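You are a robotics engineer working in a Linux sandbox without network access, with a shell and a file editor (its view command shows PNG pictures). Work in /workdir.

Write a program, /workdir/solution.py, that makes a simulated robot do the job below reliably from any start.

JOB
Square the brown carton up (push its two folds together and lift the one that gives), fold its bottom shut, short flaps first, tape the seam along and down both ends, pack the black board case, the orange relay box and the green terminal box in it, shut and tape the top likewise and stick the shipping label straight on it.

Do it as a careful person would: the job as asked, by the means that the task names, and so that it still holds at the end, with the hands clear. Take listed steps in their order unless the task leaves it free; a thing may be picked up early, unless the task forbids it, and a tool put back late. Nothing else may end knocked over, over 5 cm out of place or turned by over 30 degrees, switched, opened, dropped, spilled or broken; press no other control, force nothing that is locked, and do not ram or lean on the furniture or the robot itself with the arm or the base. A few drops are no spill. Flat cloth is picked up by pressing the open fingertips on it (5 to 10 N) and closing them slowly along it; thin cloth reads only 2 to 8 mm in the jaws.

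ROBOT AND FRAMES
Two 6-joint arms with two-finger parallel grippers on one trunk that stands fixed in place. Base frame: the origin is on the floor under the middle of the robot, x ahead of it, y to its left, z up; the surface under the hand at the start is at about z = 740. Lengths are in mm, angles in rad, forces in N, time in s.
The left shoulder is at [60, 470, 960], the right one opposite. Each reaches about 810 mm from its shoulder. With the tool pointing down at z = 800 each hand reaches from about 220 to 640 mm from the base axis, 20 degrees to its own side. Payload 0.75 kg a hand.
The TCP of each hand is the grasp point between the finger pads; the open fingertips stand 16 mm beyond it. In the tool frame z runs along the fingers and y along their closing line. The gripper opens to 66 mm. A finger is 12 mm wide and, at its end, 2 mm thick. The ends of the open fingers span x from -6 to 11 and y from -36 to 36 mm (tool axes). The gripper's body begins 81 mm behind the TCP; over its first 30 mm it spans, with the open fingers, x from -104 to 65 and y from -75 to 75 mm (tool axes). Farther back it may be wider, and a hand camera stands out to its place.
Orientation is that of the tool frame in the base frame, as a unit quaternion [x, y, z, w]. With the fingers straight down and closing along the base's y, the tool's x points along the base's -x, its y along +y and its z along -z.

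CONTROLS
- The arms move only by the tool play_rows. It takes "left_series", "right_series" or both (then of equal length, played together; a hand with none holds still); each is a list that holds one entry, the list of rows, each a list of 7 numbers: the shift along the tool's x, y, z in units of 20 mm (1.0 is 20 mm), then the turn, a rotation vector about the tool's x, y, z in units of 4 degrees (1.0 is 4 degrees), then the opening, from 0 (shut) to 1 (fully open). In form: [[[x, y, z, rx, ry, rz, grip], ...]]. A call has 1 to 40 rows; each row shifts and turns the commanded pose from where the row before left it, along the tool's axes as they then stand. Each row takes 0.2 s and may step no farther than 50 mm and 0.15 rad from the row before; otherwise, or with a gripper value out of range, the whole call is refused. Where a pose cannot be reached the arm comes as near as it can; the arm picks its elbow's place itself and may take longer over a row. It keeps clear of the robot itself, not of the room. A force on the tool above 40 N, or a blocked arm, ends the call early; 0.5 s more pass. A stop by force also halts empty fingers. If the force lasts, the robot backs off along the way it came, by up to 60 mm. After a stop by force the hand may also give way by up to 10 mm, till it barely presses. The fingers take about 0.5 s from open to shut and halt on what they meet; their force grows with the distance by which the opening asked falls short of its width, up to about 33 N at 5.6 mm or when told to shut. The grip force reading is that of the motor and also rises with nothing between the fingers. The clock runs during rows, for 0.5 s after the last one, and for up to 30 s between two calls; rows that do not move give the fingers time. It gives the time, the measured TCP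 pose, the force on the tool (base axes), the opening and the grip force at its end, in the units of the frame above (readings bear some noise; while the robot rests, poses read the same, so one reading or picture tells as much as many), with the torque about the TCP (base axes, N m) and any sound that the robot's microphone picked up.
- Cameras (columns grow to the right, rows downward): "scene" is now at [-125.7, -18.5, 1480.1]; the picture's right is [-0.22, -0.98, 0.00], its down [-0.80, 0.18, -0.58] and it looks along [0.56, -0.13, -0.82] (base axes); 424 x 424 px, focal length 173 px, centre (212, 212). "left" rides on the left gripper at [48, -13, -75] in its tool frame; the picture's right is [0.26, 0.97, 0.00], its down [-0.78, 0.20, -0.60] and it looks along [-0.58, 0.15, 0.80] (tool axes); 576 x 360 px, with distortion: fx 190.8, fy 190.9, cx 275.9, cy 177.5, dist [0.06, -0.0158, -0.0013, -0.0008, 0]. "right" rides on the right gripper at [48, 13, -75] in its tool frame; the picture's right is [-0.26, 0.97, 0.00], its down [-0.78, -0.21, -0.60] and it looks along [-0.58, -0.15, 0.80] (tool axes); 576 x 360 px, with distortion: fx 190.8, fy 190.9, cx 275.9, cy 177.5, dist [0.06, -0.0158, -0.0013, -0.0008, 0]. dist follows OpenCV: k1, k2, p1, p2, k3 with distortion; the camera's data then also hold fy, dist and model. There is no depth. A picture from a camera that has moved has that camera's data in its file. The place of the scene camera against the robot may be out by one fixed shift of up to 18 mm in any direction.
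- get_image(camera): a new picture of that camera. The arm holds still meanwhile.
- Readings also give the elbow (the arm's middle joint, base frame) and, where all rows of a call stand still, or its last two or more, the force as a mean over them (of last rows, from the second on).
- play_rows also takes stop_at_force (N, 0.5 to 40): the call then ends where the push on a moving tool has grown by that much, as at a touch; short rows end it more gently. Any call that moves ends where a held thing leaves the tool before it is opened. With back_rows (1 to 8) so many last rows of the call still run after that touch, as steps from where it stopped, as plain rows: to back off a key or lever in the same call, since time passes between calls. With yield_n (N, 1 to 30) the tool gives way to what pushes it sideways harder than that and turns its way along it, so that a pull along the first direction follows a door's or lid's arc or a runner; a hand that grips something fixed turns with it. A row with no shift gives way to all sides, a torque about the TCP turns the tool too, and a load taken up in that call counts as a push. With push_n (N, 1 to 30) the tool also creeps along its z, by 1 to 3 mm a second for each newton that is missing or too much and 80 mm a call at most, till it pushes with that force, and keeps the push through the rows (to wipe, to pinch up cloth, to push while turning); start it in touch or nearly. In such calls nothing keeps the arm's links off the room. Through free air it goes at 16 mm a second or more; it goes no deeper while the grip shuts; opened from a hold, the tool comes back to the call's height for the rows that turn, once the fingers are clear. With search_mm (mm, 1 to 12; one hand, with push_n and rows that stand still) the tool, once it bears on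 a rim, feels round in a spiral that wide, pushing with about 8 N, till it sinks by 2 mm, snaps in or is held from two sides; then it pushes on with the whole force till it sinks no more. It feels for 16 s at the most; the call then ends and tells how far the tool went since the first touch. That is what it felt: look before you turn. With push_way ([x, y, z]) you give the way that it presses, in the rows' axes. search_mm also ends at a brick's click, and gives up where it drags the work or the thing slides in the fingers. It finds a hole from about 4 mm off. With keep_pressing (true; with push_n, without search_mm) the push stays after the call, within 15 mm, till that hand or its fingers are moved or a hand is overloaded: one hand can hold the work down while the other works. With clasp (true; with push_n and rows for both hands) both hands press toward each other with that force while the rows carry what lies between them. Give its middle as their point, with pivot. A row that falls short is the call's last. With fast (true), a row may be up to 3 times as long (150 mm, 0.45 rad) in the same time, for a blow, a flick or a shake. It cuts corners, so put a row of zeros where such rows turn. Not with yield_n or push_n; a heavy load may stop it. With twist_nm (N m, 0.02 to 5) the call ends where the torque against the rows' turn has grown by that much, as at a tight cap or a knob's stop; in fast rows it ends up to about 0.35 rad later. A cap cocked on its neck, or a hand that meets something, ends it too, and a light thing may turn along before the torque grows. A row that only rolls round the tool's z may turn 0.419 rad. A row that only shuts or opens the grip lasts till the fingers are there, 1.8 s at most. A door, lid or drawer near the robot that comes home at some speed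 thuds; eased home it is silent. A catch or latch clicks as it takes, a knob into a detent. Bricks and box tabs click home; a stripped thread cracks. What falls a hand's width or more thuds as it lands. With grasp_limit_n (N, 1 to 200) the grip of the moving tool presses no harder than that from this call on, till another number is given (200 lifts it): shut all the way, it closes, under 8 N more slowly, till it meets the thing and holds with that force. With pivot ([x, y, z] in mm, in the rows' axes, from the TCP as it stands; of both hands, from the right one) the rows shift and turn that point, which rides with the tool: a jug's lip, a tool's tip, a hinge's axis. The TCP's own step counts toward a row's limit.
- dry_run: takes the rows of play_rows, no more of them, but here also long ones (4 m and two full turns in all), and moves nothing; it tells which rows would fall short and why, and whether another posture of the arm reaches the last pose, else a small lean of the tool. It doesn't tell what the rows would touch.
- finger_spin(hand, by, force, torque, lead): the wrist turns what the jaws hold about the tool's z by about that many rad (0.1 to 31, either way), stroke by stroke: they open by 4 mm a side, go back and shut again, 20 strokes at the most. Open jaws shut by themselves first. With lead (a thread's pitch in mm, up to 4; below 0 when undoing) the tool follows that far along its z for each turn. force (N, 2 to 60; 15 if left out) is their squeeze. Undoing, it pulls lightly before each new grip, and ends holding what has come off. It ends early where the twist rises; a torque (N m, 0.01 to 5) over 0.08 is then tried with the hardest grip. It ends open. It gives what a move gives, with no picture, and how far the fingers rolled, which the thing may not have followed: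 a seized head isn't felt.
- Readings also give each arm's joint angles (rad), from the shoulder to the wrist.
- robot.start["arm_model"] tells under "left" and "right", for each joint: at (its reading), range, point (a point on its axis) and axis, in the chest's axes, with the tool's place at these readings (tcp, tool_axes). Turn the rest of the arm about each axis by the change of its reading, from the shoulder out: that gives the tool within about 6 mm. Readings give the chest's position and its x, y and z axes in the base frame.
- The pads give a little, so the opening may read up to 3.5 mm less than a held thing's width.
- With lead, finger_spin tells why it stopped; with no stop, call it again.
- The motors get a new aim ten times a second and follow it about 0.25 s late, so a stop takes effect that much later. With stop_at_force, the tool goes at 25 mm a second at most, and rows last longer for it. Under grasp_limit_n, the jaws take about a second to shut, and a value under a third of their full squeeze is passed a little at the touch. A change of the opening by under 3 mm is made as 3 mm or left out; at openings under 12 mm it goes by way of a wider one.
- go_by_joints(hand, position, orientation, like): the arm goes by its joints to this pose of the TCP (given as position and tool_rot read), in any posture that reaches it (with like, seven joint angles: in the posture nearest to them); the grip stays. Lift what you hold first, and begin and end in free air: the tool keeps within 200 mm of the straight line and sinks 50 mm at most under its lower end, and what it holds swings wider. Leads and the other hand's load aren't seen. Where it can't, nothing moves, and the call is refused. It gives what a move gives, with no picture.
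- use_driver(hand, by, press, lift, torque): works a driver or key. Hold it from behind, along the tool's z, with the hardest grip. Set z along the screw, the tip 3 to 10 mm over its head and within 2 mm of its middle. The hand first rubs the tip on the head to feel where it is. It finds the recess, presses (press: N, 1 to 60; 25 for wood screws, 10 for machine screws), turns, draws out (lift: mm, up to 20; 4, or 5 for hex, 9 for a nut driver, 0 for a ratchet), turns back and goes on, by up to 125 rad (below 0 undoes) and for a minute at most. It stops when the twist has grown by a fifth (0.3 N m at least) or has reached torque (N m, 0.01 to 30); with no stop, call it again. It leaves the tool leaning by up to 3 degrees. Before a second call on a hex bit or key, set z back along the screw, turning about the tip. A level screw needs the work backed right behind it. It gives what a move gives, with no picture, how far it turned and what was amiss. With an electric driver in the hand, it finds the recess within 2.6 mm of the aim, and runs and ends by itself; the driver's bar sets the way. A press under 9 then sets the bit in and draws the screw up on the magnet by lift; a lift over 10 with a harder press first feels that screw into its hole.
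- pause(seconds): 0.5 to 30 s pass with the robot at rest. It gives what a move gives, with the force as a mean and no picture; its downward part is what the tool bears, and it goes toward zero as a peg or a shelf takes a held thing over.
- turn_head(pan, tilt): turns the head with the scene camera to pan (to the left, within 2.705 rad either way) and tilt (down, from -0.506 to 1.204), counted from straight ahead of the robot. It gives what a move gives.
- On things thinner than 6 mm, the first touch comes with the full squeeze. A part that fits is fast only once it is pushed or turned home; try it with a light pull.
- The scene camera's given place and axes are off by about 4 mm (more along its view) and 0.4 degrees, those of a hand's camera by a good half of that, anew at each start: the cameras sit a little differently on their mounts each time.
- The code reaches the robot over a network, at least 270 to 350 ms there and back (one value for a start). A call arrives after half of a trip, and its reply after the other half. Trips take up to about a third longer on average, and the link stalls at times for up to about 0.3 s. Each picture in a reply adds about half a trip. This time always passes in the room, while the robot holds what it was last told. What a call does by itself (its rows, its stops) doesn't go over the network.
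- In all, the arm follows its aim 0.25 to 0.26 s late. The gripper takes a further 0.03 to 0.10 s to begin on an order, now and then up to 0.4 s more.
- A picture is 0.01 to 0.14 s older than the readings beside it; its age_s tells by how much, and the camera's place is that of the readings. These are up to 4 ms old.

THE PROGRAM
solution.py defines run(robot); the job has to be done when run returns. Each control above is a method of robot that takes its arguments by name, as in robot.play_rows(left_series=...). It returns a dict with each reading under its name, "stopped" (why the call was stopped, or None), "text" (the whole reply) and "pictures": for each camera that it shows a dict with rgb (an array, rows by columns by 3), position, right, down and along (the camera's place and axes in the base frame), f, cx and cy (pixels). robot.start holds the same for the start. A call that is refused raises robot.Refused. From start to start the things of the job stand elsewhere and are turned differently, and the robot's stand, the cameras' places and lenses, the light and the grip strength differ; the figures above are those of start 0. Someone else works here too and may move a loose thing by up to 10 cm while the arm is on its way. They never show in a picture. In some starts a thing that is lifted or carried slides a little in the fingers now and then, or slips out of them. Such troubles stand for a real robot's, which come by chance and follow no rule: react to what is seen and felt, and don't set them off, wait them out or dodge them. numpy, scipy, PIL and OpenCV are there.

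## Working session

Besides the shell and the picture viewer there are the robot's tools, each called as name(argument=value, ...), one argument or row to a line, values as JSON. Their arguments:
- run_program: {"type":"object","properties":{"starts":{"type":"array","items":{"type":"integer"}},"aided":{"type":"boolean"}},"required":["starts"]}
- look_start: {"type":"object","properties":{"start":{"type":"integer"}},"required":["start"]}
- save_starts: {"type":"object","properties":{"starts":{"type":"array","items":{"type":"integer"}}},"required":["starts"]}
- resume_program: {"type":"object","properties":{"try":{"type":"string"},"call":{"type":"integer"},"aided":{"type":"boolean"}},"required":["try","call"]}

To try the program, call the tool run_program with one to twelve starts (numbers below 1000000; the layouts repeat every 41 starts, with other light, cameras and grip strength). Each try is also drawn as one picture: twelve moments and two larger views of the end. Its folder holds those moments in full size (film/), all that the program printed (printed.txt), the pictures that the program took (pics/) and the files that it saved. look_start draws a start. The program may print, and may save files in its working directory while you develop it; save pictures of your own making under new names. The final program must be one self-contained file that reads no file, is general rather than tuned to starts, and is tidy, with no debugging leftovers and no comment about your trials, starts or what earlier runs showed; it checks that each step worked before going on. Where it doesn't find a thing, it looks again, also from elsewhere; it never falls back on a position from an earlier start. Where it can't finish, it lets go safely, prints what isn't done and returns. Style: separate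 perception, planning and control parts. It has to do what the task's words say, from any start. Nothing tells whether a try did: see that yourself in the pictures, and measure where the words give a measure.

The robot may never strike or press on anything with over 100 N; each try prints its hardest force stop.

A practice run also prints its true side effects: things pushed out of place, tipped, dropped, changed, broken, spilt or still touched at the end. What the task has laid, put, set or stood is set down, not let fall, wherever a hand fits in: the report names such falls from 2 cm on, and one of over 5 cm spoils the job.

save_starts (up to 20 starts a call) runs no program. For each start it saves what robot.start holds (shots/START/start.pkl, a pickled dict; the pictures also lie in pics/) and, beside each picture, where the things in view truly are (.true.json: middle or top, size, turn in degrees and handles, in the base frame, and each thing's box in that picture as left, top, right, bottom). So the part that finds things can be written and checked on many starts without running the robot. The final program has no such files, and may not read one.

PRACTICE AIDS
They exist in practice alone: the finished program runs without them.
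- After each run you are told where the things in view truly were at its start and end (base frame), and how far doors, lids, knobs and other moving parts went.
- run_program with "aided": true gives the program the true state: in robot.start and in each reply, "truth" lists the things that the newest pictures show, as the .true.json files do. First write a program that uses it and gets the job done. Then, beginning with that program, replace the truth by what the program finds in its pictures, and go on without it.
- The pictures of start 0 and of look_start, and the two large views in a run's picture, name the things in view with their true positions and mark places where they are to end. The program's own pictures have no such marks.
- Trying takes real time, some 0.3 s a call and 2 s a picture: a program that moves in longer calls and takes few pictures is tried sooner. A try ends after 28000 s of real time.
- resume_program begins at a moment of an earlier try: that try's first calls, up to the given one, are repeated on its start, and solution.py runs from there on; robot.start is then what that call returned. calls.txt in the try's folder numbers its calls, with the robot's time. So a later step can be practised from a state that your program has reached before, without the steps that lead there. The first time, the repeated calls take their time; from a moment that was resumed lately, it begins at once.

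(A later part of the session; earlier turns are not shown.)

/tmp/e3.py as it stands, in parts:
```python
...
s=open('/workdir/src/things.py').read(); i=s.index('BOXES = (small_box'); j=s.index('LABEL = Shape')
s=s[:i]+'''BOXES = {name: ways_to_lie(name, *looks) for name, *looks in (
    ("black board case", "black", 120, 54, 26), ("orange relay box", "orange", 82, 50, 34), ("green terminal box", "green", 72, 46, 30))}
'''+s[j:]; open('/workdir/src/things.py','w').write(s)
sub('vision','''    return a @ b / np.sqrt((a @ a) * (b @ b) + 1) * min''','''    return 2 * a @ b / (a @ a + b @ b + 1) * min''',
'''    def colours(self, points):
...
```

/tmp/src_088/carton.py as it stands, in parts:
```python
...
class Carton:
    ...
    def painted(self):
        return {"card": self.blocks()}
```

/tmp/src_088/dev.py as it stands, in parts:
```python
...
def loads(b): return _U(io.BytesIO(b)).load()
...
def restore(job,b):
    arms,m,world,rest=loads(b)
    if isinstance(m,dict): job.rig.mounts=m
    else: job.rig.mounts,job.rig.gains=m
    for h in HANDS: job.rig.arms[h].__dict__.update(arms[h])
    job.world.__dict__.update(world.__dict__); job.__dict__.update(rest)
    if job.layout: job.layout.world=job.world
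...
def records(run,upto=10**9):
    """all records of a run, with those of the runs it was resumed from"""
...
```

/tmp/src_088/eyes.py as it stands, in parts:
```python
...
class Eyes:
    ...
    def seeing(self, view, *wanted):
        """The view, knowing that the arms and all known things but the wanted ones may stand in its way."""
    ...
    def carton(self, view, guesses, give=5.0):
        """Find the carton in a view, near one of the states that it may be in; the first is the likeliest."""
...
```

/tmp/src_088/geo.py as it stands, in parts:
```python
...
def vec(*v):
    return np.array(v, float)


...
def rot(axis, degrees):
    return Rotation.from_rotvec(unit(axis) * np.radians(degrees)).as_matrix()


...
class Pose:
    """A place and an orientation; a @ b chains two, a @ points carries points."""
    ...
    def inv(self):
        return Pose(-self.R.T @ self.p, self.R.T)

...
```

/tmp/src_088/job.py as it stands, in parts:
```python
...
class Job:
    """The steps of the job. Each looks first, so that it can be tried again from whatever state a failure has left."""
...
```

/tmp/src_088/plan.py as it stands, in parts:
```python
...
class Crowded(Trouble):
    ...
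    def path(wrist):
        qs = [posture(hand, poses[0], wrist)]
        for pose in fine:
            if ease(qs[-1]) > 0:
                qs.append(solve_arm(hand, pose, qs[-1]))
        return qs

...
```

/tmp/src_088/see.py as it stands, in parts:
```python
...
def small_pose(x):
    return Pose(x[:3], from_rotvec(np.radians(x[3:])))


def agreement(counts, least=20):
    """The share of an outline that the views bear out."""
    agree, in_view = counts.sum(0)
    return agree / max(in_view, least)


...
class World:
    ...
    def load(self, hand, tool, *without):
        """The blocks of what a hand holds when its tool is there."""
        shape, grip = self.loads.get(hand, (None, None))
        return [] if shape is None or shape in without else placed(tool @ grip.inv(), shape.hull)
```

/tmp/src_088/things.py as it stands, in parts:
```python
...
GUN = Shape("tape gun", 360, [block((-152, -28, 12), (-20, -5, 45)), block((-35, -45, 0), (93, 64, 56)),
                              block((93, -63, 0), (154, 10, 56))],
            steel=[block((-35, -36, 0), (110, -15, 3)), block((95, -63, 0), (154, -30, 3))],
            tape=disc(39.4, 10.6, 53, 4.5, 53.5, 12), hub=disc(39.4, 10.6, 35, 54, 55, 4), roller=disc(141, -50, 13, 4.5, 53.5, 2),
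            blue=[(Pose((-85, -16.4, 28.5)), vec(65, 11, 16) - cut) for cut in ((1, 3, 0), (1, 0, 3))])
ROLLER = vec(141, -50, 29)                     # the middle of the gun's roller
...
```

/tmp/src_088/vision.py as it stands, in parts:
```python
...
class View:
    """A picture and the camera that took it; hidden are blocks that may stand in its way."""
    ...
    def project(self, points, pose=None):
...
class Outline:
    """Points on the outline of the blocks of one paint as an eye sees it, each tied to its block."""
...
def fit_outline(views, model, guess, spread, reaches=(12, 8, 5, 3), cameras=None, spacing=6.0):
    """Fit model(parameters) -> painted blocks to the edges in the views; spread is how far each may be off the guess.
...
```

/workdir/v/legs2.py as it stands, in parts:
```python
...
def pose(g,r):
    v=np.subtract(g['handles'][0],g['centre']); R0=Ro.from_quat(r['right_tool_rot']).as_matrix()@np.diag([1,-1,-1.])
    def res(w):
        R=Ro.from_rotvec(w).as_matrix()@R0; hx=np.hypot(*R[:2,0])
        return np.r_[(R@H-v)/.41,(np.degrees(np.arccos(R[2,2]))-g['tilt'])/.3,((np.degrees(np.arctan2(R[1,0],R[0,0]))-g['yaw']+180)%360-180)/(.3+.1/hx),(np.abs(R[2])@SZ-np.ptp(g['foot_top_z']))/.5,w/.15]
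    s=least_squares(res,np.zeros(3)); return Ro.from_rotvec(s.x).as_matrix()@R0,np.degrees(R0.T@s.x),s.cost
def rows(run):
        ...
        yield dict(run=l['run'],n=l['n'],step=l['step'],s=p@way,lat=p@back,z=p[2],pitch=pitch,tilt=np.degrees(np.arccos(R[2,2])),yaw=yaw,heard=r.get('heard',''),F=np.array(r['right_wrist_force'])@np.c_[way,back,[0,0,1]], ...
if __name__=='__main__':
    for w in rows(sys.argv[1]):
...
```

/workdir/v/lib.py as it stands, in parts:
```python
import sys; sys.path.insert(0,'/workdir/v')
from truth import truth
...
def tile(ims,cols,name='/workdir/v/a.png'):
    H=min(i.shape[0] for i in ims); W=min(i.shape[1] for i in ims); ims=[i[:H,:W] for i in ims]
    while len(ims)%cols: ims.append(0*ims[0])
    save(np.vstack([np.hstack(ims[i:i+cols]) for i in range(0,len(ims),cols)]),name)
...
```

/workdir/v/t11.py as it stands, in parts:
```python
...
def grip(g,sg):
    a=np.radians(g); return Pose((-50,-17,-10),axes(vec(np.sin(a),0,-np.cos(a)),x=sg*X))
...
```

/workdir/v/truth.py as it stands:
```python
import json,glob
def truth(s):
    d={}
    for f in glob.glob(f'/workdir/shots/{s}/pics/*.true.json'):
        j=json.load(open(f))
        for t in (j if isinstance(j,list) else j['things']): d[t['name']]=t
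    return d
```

```bash
cd /workdir && cat > v/legs3.py <<'E'
import sys; sys.path.insert(0,'/workdir/v')
from lib import *
import legs2,os
run=sys.argv[1]; W={(w['run'],w['n']):w for w in legs2.rows(run) if w['F'][2]>-4.5 and w['z']<18.5 and w['pitch']>88}
out=[]
for d in sorted(glob.glob('/workdir/runs/%03d_*'%int(run))):
    name=os.path.basename(d); snap=None; lastw=None; pic=None
    for r in records(name):
        if r[0]=='start': start0=r[2]
        if r[0]=='call' and r[2]=='get_image' and r[3]['camera']=='scene': pic=r[4]['pictures']['scene']
        if r[0]=='eye' and r[2] in('carton','gun_grip'):
            snap=r[6]
            if lastw and r[2]=='carton' and r[1]-lastw['n']<5 and abs(lastw['s'])<25: lastw['pic']=pic; lastw['after']=r[6]; lastw=None
        if r[0]=='call' and (name,r[1]) in W:
            w=W[name,r[1]]; w['snap']=snap; w['start']={k:v for k,v in start0.items() if k not in('pictures','truth')}; out.append(w); lastw=w
pickle.dump(out,open('/tmp/legs3_%s.pkl'%run,'wb'))
E
(timeout 500 python3 v/legs3.py 88 & timeout 500 python3 v/legs3.py 79; wait) 2>&1 | tail -3
cat > /tmp/a3.py <<'E'
import sys; sys.path.insert(0,'/workdir/v')
from lib import *
def jobof(w,key='snap'):
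    job=Job(types.SimpleNamespace(start=w['start'])); restore(job,w[key]); job.right.q_read=np.delete(np.array(w['q']),2); return job
def flattened(tool,grip):
    best=None
    for a in np.arange(-20,20,.1):
        g=tool@Pose(R=rot(Y,a))@grip.inv()
        if best is None or abs(g.R[2,2])<abs(best.R[2,2]): best=g
    return best
def state(c,g):
    l=c.top.inv()@g; return (l@ROLLER)[1],np.degrees(np.arctan2(-l.R[0,2],-l.R[1,2]))
L=[w for r in('79','88') for w in pickle.load(open('/tmp/legs3_%s.pkl'%r,'rb'))]
if __name__=='__main__':
  import itertools
  A=[]
  for k,g in itertools.groupby(L,key=lambda w:(w['run'],w['step'])):
    o='';g=list(g)[:9]
    for w in g:
        job=jobof(w); c=job.world.carton; gun=flattened(job.right.pose,job.world.loads['right'][1]); lat,yaw=state(c,gun)
        A.append((w['lat'],w['yaw'],lat,yaw,w['s'])); o+=' %3.0f/%-3.0f'%(w['lat'],lat)
    print(k[0][1:].replace('start',''),k[1],o,'yaw %.0f/%.0f'%(A[-3][1],A[-3][3]))
  A=np.array(A); print(np.corrcoef(A.T).round(2)); print(A.mean(0),A.std(0),(A[:,0]-A[:,2]).std())
E
python3 /tmp/a3.py
```

```text
79_13 5   -1/1    -3/-0   -7/0    -7/0    -7/1    -7/-0   -7/-1   -6/-2   -6/0   yaw -0/-0
79_13 12   -2/1    -8/-0   -9/-2  -14/-3  -13/1   -16/1   -17/1   -22/-3   -7/0   yaw -2/0
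79_14 5   -1/2    -6/-0   -9/-2   -9/-2  -12/-3  -11/-2  -15/-4   -1/1    -3/-0  yaw -5/-2
79_14 12    1/1    -5/-1   -5/-2   -7/-3   -9/-3  -10/-4   -9/1   -13/-2  -13/-1  yaw -1/-1
79_15 5    0/1    -7/-1   -8/-2  -10/-0   -8/2   -10/1   -10/-0  -13/-1  -14/-1  yaw -2/0
79_15 12    3/3    -0/1    -1/2    -3/1    -3/0    -6/0    -4/1    -4/0    -5/0   yaw -2/-1
79_19 5   -6/2   -10/-1  -10/-1  -12/-1  -13/0   -14/1   -14/1   -15/1    -2/2   yaw -3/0
79_20 5    2/1    -2/-0   -3/-0   -4/-0   -2/0    -3/-1   -2/-1   -1/-1  yaw 0/-0
79_20 12    3/1    -3/0    -2/0    -2/-1   -6/-1   -6/2    -6/3    -8/4    -7/4   yaw 2/0
79_25 5    2/2    -6/1    -4/0    -6/-1   -7/2    -8/2    -6/3    -6/3    -7/3   yaw -0/0
79_25 12    3/2    -2/-1   -5/-1   -8/-3   -9/1   -12/-0  -14/-3  -15/-2  -15/-2  yaw 1/-1
79_26 5    2/1    -3/-0   -3/0    -1/1    -2/-0   -3/-0   -1/-1   -0/-0    0/1   yaw 1/-0
79_26 12    3/2    -5/-0   -4/1    -6/-0   -6/-0   -7/-2   -8/-2   -8/-2   -7/-2  yaw -1/-0
79_27 5   -2/1    -7/0   -10/-1  -10/-2  -10/-1  -10/-1  -11/-0  -11/-1  yaw -3/-1
79_3 5    7/3    -3/1    -5/-1   -7/-2   -8/-2   -8/-3   -6/-0   -8/-0   -6/1   yaw -1/-1
79_31 5   -1/4    -7/1    -9/-1  -11/-1   -9/2   -10/0    -9/1   -11/1   -11/1   yaw 0/0
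79_31 12    2/2    -3/-1   -3/1    -3/0    -3/1    -5/-0   -6/-1   -4/-1   -4/0   yaw 1/0
79_36 5   -1/2    -9/-1   -9/1   -10/1   -10/1    -9/1   -13/0   -14/-0  -11/0   yaw -2/0
79_36 12    1/1    -7/-0   -9/-1   -9/-0  -11/1   -14/0   -18/0   -17/-1  -19/-0  yaw -6/-0
79_38 5    0/3    -4/1    -5/2    -7/1    -8/-0   -8/1   -11/1   -11/-0  -11/0   yaw 0/-0
79_38 12    1/3    -1/0     1/1     2/2     1/1    -1/3    -2/0    -0/3    -2/3   yaw 0/1
88_19 5   -1/2    -4/3   -15/1   -14/1   -14/0   -22/-1  -28/-2  -28/-2  -10/-1  yaw -10/-0
88_19 12   -2/2    -3/1    -5/-0   -7/-1   -8/-1  -12/2   -13/2   -12/2   -11/2   yaw -3/1
88_21 5   -0/3    -0/2    -3/1    -4/2    -3/4    -3/2    -4/2    -3/3   yaw -1/0
88_21 12    1/1     4/1     4/0     3/0     5/2     2/3     4/2    -0/-3    1/1   yaw 1/0
88_22 5    0/1     0/-0    0/-1   -2/-3    2/2    -0/2     0/2     1/2     1/3   yaw 1/1
88_22 12    3/3     4/3     3/1     4/1     5/3     2/4     5/5     4/5     5/6   yaw 3/1
88_23 5    1/1    -0/1    -0/-1   -0/-1   -1/1    -4/3    -4/3    -4/-0   -3/4   yaw -2/0
88_23 12   -1/2    -1/1    -3/1    -2/1    -3/-0   -7/-1   -6/3    -7/5   -10/3   yaw -1/0
88_24 5   -7/3    -8/4    -9/2   -12/2   -13/3   -16/4   -16/5   -16/5   -16/5   yaw -5/1
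88_24 12    3/2     0/2    -6/2    -7/3    -9/0   -12/3   -11/4   -11/5   -15/4   yaw -5/1
88_27 5   -0/4    -5/4    -8/3    -8/3    -8/2   -10/4    -9/5    -8/4   -11/-0  yaw -5/1
88_27 12    2/1     0/2   -11/1   -12/-1  -13/0   -14/1   -16/-1  -16/-0  -16/1   yaw -6/-0
88_28 5   -3/2    -2/1    -3/0    -2/-1   -1/0    -4/2    -3/2    -2/2   yaw -2/-0
88_28 12   -0/1     0/1    -2/-0   -0/-1   -2/-2   -5/2    -6/3    -5/4    -7/4   yaw -1/0
88_29 5   -4/1    -1/1    -2/-0   -5/-1   -2/1    -6/0    -5/1    -5/1    -5/1   yaw -1/-0
88_29 12   -2/1    -2/2    -3/-0   -4/-1   -3/1    -2/1    -1/2    -2/1    -0/3   yaw 1/0
88_3 5    4/3     6/1     6/2     6/3     7/4     5/4     5/5     6/5     6/5   yaw 2/1
88_3 12    3/2     3/2     3/1     3/-1    5/2     4/2     3/4     1/-1   -0/4   yaw -1/1
88_30 5   -7/3    -7/1   -10/-0  -11/0   -11/3   -13/3    -9/4   -10/5   -10/5   yaw -3/1
88_30 12   -4/3    -7/2    -8/1    -8/2   -12/-0  -14/4   -15/3   -15/2   -17/4   yaw -5/1
88_32 5   -1/3     1/2    -2/1    -4/-0   -2/3    -7/3    -6/3    -5/2    -5/1   yaw -0/0
88_32 12   -1/2     0/1    -1/0    -1/0    -3/1    -5/1    -3/3    -2/4    -3/4   yaw -1/0
88_36 5   -2/2    -1/0    -3/0    -5/-2   -5/2    -2/1    -2/4    -0/3   yaw -0/-0
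88_36 12    2/1     2/1     3/1     1/-1   -1/-2   -1/4    -2/2    -2/2    -0/3   yaw 0/0
[[ 1.   0.6  0.3  0.3 -0.4]
 [ 0.6  1.   0.1  0.1 -0. ]
 [ 0.3  0.1  1.   0.8  0. ]
 [ 0.3  0.1  0.8  1.  -0.1]
 [-0.4 -0.   0.  -0.1  1. ]]
[-5.2 -1.7  1.   0.1  7. ] [ 5.8  3.1  1.9  0.7 69.2] 5.617479617410558
```

```bash
cd /workdir && cat > /tmp/a4.py <<'E'
import sys; sys.path.insert(0,'/tmp')
from a3 import *
def fit_roller(view,carton,gun,spread,reaches=(24,16,10,6,4,3)):
    at=Pose(gun@ROLLER,carton.pose.R); rest=at.inv()@gun
    p,counts=fit_outline([view],lambda p:GUN.painted(at@small_pose(p)@rest),np.zeros(6),spread,reaches,spacing=4.0)
    return at@small_pose(p)@rest,agreement(counts)
if __name__=='__main__':
  A=[];ims=[]
  for w in L:
    if 'pic' not in w: continue
    job=jobof(w,'after'); c=job.world.carton; gun=flattened(job.right.pose,job.world.loads['right'][1])
    v=job.eyes.seeing(View(w['pic'],job.rig.mounts['scene'],None,job.rig.gains['scene']),GUN)
    g,a=fit_roller(v,c,gun,vec(8,10,1.5,4,3,4)); lat,yaw=state(c,g); A.append((w['lat'],lat,w['yaw'],yaw,a))
    print(w['run'][1:].replace('start',''),w['step'],'%.0f/%.0f y%.0f/%.0f a%.2f'%A[-1],end=' | ' if len(A)%4 else '\n')
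    if len(ims)<12 and len(A)%4==0:
        u=v.project(g@vec(90,-20,29)); k=9; im=cv2.resize(v.rgb.clip(0,255).astype(np.uint8),None,fx=k,fy=k,interpolation=cv2.INTER_CUBIC); m=GUN.painted(g)
        for paint in('tape','blue','roller'):
            o=Outline(m,paint,v.pose.p,v.hidden,4.)
            for x in v.project(o.points) if len(o.points) else []: cv2.circle(im,tuple(((x+.5)*k).astype(int)),1,(255,0,0),-1)
        x,y=((u+.5)*k).astype(int); im=im[y-270:y+230,x-230:x+230].copy(); cv2.putText(im,'%.0f/%.0f'%A[-1][:2],(4,20),0,.7,(255,255,0),2); ims.append(im)
  A=np.array(A); print('\n',np.corrcoef(A[:,0],A[:,1])[0,1],(A[:,1]-A[:,0]).mean(),(A[:,1]-A[:,0]).std(),np.corrcoef(A[:,2],A[:,3])[0,1]); tile(ims[:8],4)
E
python3 /tmp/a4.py
```

```text
79_13 5 -7/-0 y1/1 a0.69 | 79_13 12 -13/-3 y-3/1 a0.70 | 79_13 12 -11/-3 y-2/-0 a0.68 | 79_15 5 -8/2 y-3/-1 a0.73
79_15 12 -3/4 y-0/-0 a0.79 | 79_19 5 -13/-4 y-4/-1 a0.67 | 79_19 5 -12/-2 y-6/1 a0.85 | 79_20 5 -2/6 y1/0 a0.80
79_20 12 -6/2 y1/-0 a0.75 | 79_25 5 -7/4 y-2/0 a0.79 | 79_25 12 -9/1 y-1/0 a0.79 | 79_25 12 -7/1 y-2/-0 a0.80
79_26 5 -2/3 y0/-1 a0.63 | 79_26 12 -6/2 y-1/-1 a0.70 | 79_31 5 -9/-0 y-0/1 a0.73 | 79_31 12 -3/1 y2/1 a0.76
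79_36 5 -10/-3 y-3/-1 a0.72 | 79_36 12 -11/-3 y-4/-1 a0.78 | 79_36 12 -12/-4 y-4/-1 a0.77 | 79_38 5 -8/-3 y1/-0 a0.59
88_19 5 -14/-6 y-9/-2 a0.75 | 88_19 5 -14/-3 y-7/-1 a0.74 | 88_19 5 -5/-2 y-2/1 a0.60 | 88_19 12 -8/-8 y-3/-1 a0.64
88_21 5 -3/3 y-2/0 a0.55 | 88_21 12 5/4 y1/1 a0.60 | 88_22 5 2/1 y0/-0 a0.61 | 88_22 12 5/5 y3/3 a0.67
88_23 5 -1/-1 y-2/-0 a0.66 | 88_23 12 -3/-4 y-2/-0 a0.66 | 88_24 5 -13/-3 y-6/-1 a0.69 | 88_24 12 -9/-5 y-6/-1 a0.68
88_27 5 -8/-2 y-5/-1 a0.64 | 88_27 5 -10/-6 y-6/-2 a0.71 | 88_27 5 -11/-6 y-7/-2 a0.73 | 88_27 12 -13/-10 y-8/-1 a0.71
88_27 12 -10/-8 y-5/-1 a0.71 | 88_27 12 -10/-9 y-4/0 a0.75 | 88_27 12 -10/-8 y-5/-1 a0.71 | 88_27 12 -12/-7 y-6/-2 a0.73
88_27 12 -4/-1 y-3/-0 a0.72 | 88_28 5 -1/-1 y-1/-0 a0.74 | 88_28 12 -2/-2 y-0/-0 a0.78 | 88_29 5 -2/-1 y-0/0 a0.64
88_29 12 -3/2 y0/1 a0.71 | 88_3 5 7/7 y2/4 a0.66 | 88_3 12 5/4 y1/2 a0.62 | 88_30 5 -11/-6 y-6/-1 a0.65
88_30 12 -12/-8 y-5/0 a0.63 | 88_30 12 -4/-4 y-2/0 a0.66 | 88_32 5 -2/4 y-1/1 a0.74 | 88_32 12 -3/0 y-3/1 a0.81
88_36 5 -5/3 y-2/-0 a0.76 | 88_36 12 -1/2 y0/-0 a0.73 | 
 0.735676863049706 4.960029867237115 3.6205357895675756 0.6865451712526544
```

View /workdir/v/a.png

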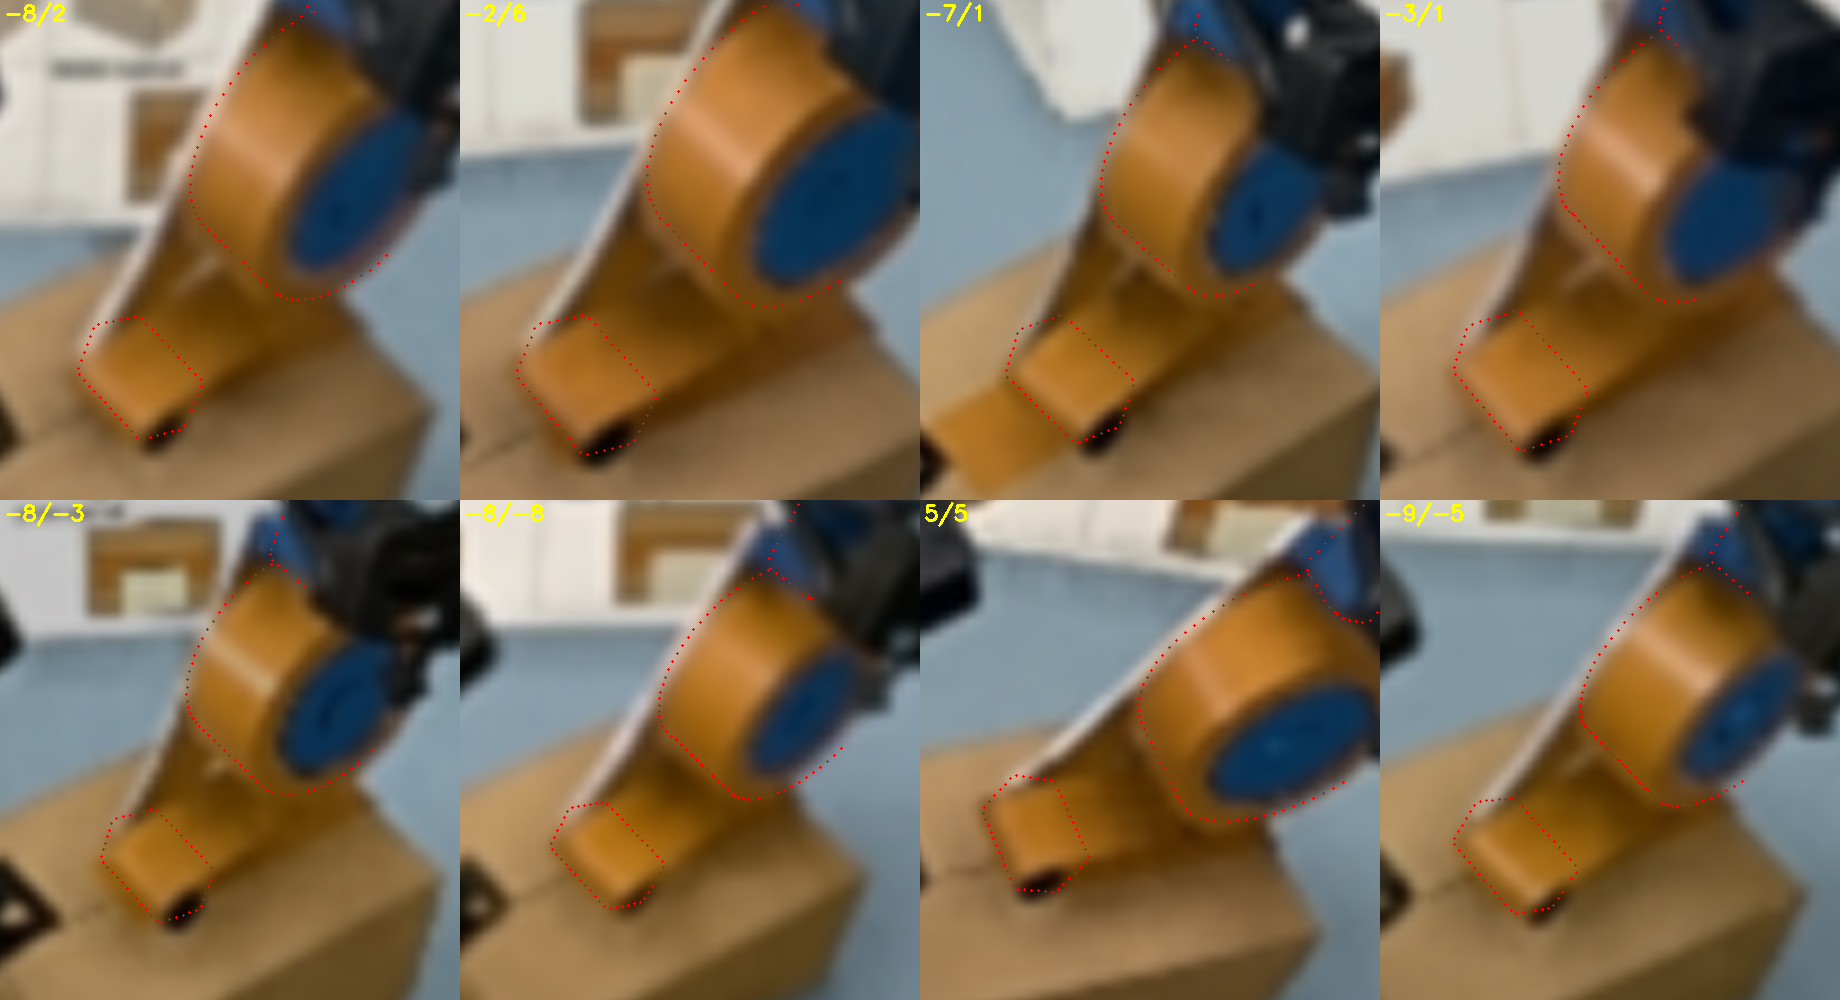

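```bash
cd /workdir && ls && cat src/ORDER && wc -l src/* && cat mk
```

```text
__pycache__
cal
exp
lc
lg
lgg
mk
pics
runs
shots
solution.py
src
src_old
start0
tr
v
head geo carton things body vision see plan moves layout control eyes hands job
     1 src/ORDER
    31 src/body.py
    60 src/carton.py
   171 src/control.py
   169 src/dev.py
    90 src/eyes.py
   154 src/geo.py
    69 src/hands.py
    10 src/head.py
   548 src/job.py
   321 src/layout.py
   493 src/moves.py
   233 src/plan.py
   163 src/see.py
    66 src/things.py
   236 src/vision.py
  2815 total
#!/usr/bin/env python3
"""mk [RUN STEP [CALL]] [stop=N] [exp=file] | mk final"""
import sys,os,subprocess,time
os.chdir('/workdir'); a=[x for x in sys.argv[1:] if '=' not in x]; k=dict(x.split('=') for x in sys.argv[1:] if '=' in x)
text='\n\n'.join(open('src/%s.py'%f).read() for f in open('src/ORDER').read().split())
if a!=['final']:
    text+='\n\n'+open('src/dev.py').read()+(open(k['exp']).read() if 'exp' in k else ''); args=''
    if a:
        g={}; exec(compile(text,'x','exec'),g); d=os.path.basename(g['run_dir'](a[0]))
        n=[r[1] for r in g['records'](d) if r[0]=='step' and r[2]==int(a[1])][-1]
        args=',%r,%s,%s'%(d,a[1],a[2] if len(a)>2 else n); print('resume',d,'call',a[2] if len(a)>2 else n)
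    text+='\ndef run(robot): dev_run(robot%s,stop=%s)\n'%(args,k.get('stop'))
open('solution.py','w').write(text); compile(text,'solution.py','exec'); print(time.strftime('%T'),len(text.split('\n')),'lines')
```

```bash
cd /workdir && grep -n "def \|^class " src/job.py src/moves.py src/layout.py src/eyes.py src/see.py | head -250
```

```text
src/job.py:2:class Job:
src/job.py:5:    def __init__(self, robot):
src/job.py:18:    def steps(self):
src/job.py:26:    def run(self):
src/job.py:36:    def persist(self, action, *hands, tries=4):
src/job.py:51:    def unload(self, hand):
src/job.py:64:    def find(self, name, spot, hands):
src/job.py:80:    def idle(self):
src/job.py:85:    def find_thing(self, shape):
src/job.py:89:    def find_box(self, name):
src/job.py:107:    def find_carton(self, *guesses, give=5.0):
src/job.py:113:    def find_lying(self, likeliest):
src/job.py:116:    def find_flaps(self):
src/job.py:122:    def aim(self, planner, look):
src/job.py:133:    def aim_at(self, shape, hand, planner):
src/job.py:136:    def aim_at_carton(self, planner):
src/job.py:139:    def calibrate(self):
src/job.py:150:    def survey(self):
src/job.py:159:    def pick_box(self, hand, box, grip):
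src/job.py:163:        def planner(pose):
src/job.py:177:    def set_box_down(self, hand, box, goal):
src/job.py:182:    def nudge(self, box):
src/job.py:190:    def move_box(self, name, choose_move, good):
src/job.py:209:    def make_room(self, cloud):
src/job.py:217:    def grasp_gun(self, planner):
src/job.py:223:    def slide_gun(self, goal):
src/job.py:232:    def take_gun(self):
src/job.py:241:    def lay_gun_down(self):
src/job.py:246:    def put_gun_back(self):
src/job.py:250:    def drag(self):
src/job.py:265:    def square_up(self):
src/job.py:266:        def planner(carton):
src/job.py:282:    def push_folds(self, squaring):
src/job.py:283:        def excess():
src/job.py:299:    def stand_up(self):
src/job.py:307:    def bring_carton(self, place, *pinch):
src/job.py:325:    def shut(self):
src/job.py:327:        def folded(**flaps):
src/job.py:342:    def fold_left_flap(self, held):
src/job.py:349:    def fold_front_flap(self, carton):
src/job.py:360:    def carry(self, place):
src/job.py:367:    def carry_for(self, merits):
src/job.py:373:    def hold_shut(self):
src/job.py:379:    def gap_covered(self):
src/job.py:384:    def check_shut(self):
src/job.py:388:    def tape(self):
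src/job.py:399:    def lay_strips(self, strokes):
src/job.py:417:    def roll(self, legs):
src/job.py:424:    def make_stroke(self, legs, afresh):
src/job.py:442:    def tape_cover(self):
src/job.py:452:    def turn_over(self):
src/job.py:461:    def find_stance(self):
src/job.py:472:    def open_wide(self):
src/job.py:483:    def pack(self, name):
src/job.py:484:        def packing(box, pose):
src/job.py:487:        def hand_over():
src/job.py:506:    def is_packed(self, name):
src/job.py:514:    def stick_label(self):
src/job.py:528:    def take_label(self):
src/job.py:541:    def label_cover(self):
src/job.py:547:def run(robot):
src/moves.py:11:def leaning(toward, degrees):
src/moves.py:16:def slanting(*leans):
src/moves.py:21:def fingertips(point, R, pressing=NO_PUSH):
src/moves.py:26:def against(waypoints, down, share=1.0):
src/moves.py:31:def plan_dragging(hand, spot, start, end):
src/moves.py:41:def together(plans):
src/moves.py:45:def squared(carton):
src/moves.py:50:class Squaring:
src/moves.py:55:    def __init__(self, carton, rise=0.0):
src/moves.py:59:    def fold(self, angle, side):
src/moves.py:63:    def stop(self, angle, away=0, up=0):
src/moves.py:68:    def fork(self, angle, away=0, up=0, lean=30, finger=1):
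src/moves.py:74:    def feeling(self):
src/moves.py:82:    def gripping(self):
src/moves.py:86:    def lifting(self, *stretches):
src/moves.py:87:        def stage(angles):
src/moves.py:96:    def opening(self):
src/moves.py:99:    def giving_up(self):
src/moves.py:103:    def finishing(self):
src/moves.py:105:        def pressing(angle, down, up=0):
src/moves.py:116:    def plan(self):
src/moves.py:120:def plan_pinching(carton, along, lean, camera):
src/moves.py:129:def standing_poses(carton, goal, shares, lift):
src/moves.py:137:def plan_standing(carton, goal):
src/moves.py:141:    def stage(shares, lift, pace):
src/moves.py:148:def plan_shifting(carton, tool, goal):
src/moves.py:155:def on_flap(carton, side, fold, out, along, R, share=0.8, outside=1):
src/moves.py:163:def from_end(carton, side, lean):
src/moves.py:171:def pulled_square(held):
src/moves.py:177:def plan_straddling(held, holder):
src/moves.py:186:def plan_left_flap(carton, miss=0.0):
src/moves.py:190:    def at(fold, out, share):
src/moves.py:201:def sprung(carton):
src/moves.py:208:def leaned_flap(carton, tool, fold):
src/moves.py:213:def plan_right_flap(carton, holder):
src/moves.py:215:    def at(fold, out, share):
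src/moves.py:224:def plan_front_flap(carton, holder):
src/moves.py:228:    def stage(*folds):
src/moves.py:243:def astride_seam(carton, fold):
src/moves.py:251:def plan_back_flap(carton):
src/moves.py:259:def plan_holding(carton):
src/moves.py:266:def plan_steadying(carton, spot, heading, lean, force):
src/moves.py:273:def gun_raised(gun, roll, pitch=0, yaw=0):
src/moves.py:278:def plan_gun_grasp(gun, roll, grip=GUN_GRIP):
src/moves.py:285:def plan_gun_sliding(gun, goal):
src/moves.py:292:def gun_over(roller, way, pitch):
src/moves.py:299:def roller_at(carton, grip, s, z, pitch, push=(0, 0), lead=0):
src/moves.py:306:def plan_gun_lifting(gun, carton):
src/moves.py:314:def plan_gun_laying(gun, carton, roll):
src/moves.py:323:def plan_rolling(carton, grip, legs, rise=0.0, down=22):
src/moves.py:329:def tape_strokes(steeper=0):
src/moves.py:336:    def down(way, *points):
src/moves.py:341:    def along(start, *stops):
src/moves.py:354:def turning_pose(carton, goal, share, lift):
src/moves.py:361:def clasping(stage, carrying):
src/moves.py:370:def plan_turning(carton, goal):
src/moves.py:372:    def stage(shares, lift, push=10, gap=0, **manner):
src/moves.py:385:def plan_carrying(carton, goal):
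src/moves.py:387:    def stage(shares, lift, push=10, gap=0, **manner):
src/moves.py:399:def plan_splaying(carton):
src/moves.py:404:    def way(*folds):
src/moves.py:414:def box_grip(end, lean, camera, offset, height=10):
src/moves.py:419:def packing_grip(box, end):
src/moves.py:423:def plan_picking(hand, box, pose, grip):
src/moves.py:430:def plan_placing(hand, box, pose, grip):
src/moves.py:436:def in_carton(carton, box, grip, x, lean, lift):
src/moves.py:444:def plan_packing(carton, box, grip):
src/moves.py:453:def label_grip(pitch, turn):
src/moves.py:459:def plan_label_taking(feeder, turn):
src/moves.py:467:def label_goal(carton):
src/moves.py:471:def over_label(label, s, z, opening, force=0):
src/moves.py:476:def plan_label_laying(label, turn):
src/moves.py:478:    def held(s, z, pitch):
src/moves.py:489:def plan_label_pressing(label):
src/layout.py:10:def around(place, xs, ys, turns, best=np.zeros(3)):
src/layout.py:16:def low(*clouds):
src/layout.py:22:def room_for(shape, pose, cloud):
src/layout.py:26:def squaring_sweep(flat, work):
src/layout.py:33:def shifting_sweep(carton, start, end):
src/layout.py:37:def turned_over(carton):
src/layout.py:41:def turning_sweep(carton):
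src/layout.py:47:def handing_sweep(box):
src/layout.py:52:def plan_folding(carton):
src/layout.py:60:def plan_taping(carton):
src/layout.py:64:def choose_pinch(carton, goal, wanted):
src/layout.py:66:    def merit(pinch):
src/layout.py:73:def choose_gun_roll(gun, carton):
src/layout.py:78:def choose_label_turn(feeder, carton):
src/layout.py:80:    def merit(turn):
src/layout.py:91:def grasp_merit(hand, tool, blocks):
src/layout.py:101:def headroom(box, pose, blocks):
src/layout.py:106:def good_picks(hand, box, pose, blocks):
src/layout.py:116:def pick_merit(box, pose, blocks):
src/layout.py:120:def choose_packing_grip(box, pose, blocks):
src/layout.py:126:class Layout:
src/layout.py:129:    def __init__(self, world):
src/layout.py:141:    def beside(self, *things):
src/layout.py:145:    def footing(self, carton, overhang):
src/layout.py:150:    def work_merits(self, place):
src/layout.py:159:    def turning_merits(self, carton):
src/layout.py:165:    def label_merits(self, carton):
src/layout.py:169:    def flat_merits(self, place):
src/layout.py:177:    def pack_merits(self, place):
src/layout.py:182:    def suits(self, flat):
src/layout.py:187:    def stroke(self, flat, end, spare=0):
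src/layout.py:191:        def holds(hand):
src/layout.py:201:        def merit(group):
src/layout.py:212:    def choose_drag(self, flat):
src/layout.py:217:        def moved(middle, degrees=0):
src/layout.py:221:        def turns(middle):
src/layout.py:234:    def choose_gun_rest(self, gun, cloud):
src/layout.py:238:        def merit(pose):
src/layout.py:249:    def choose_place(self, carton, merits):
src/layout.py:251:        def merit(place):
src/layout.py:261:    def choose_nudge(self, box):
src/layout.py:266:        def merit(option):
src/layout.py:284:    def choose_move(self, box, places, wanted):
src/layout.py:290:        def leaves_room(goal):
src/layout.py:297:        def options():
src/layout.py:308:    def choose_handing(self, box):
src/layout.py:314:    def choose_parking(self, box, cloud):
src/eyes.py:2:class Eyes:
src/eyes.py:5:    def __init__(self, rig, world):
src/eyes.py:8:    def seeing(self, view, *wanted):
src/eyes.py:17:    def views(self, cameras, *wanted):
src/eyes.py:20:    def flat_carton(self, view):
src/eyes.py:27:    def calibrate(self, views):
src/eyes.py:41:    def bench(self):
src/eyes.py:44:    def carton(self, view, guesses, give=5.0):
src/eyes.py:48:        def fits():
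src/eyes.py:60:    def thing(self, view, *shapes):
src/eyes.py:74:    def closely(self, shape, hand):
src/eyes.py:81:    def gun_grip(self):
src/eyes.py:89:    def share(self, camera, points, paint, *wanted):
src/see.py:10:def small_pose(x):
src/see.py:14:def agreement(counts, least=20):
src/see.py:20:def calibrate(views, carton):
src/see.py:22:    def parts(p):
src/see.py:25:    def cameras(p):
src/see.py:37:def white_balance(views, flat):
src/see.py:44:def other_way_round(flat):
src/see.py:48:def slot_darkness(views, flat):
src/see.py:59:def search_carton(view, carton, middle, spread, turns):
src/see.py:64:def fit_carton(views, carton, give=5.0):
src/see.py:66:    def changed(p):
src/see.py:75:def search_thing(view, shape, middle, spread):
src/see.py:81:def fit_thing(views, shape, pose):
src/see.py:88:def fit_gun_grip(views, tool, grip):
src/see.py:97:def share_of(view, points, paint):
src/see.py:107:def tape_spots(carton):
src/see.py:113:def label_spots(share):
src/see.py:118:class BenchMap:
src/see.py:122:    def __init__(self, view, things):
src/see.py:139:    def free(self, points):
src/see.py:144:class World:
src/see.py:147:    def __init__(self):
src/see.py:152:    def blocks(self, *without):
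src/see.py:156:    def box(self, name):
src/see.py:160:    def load(self, hand, tool, *without):
```

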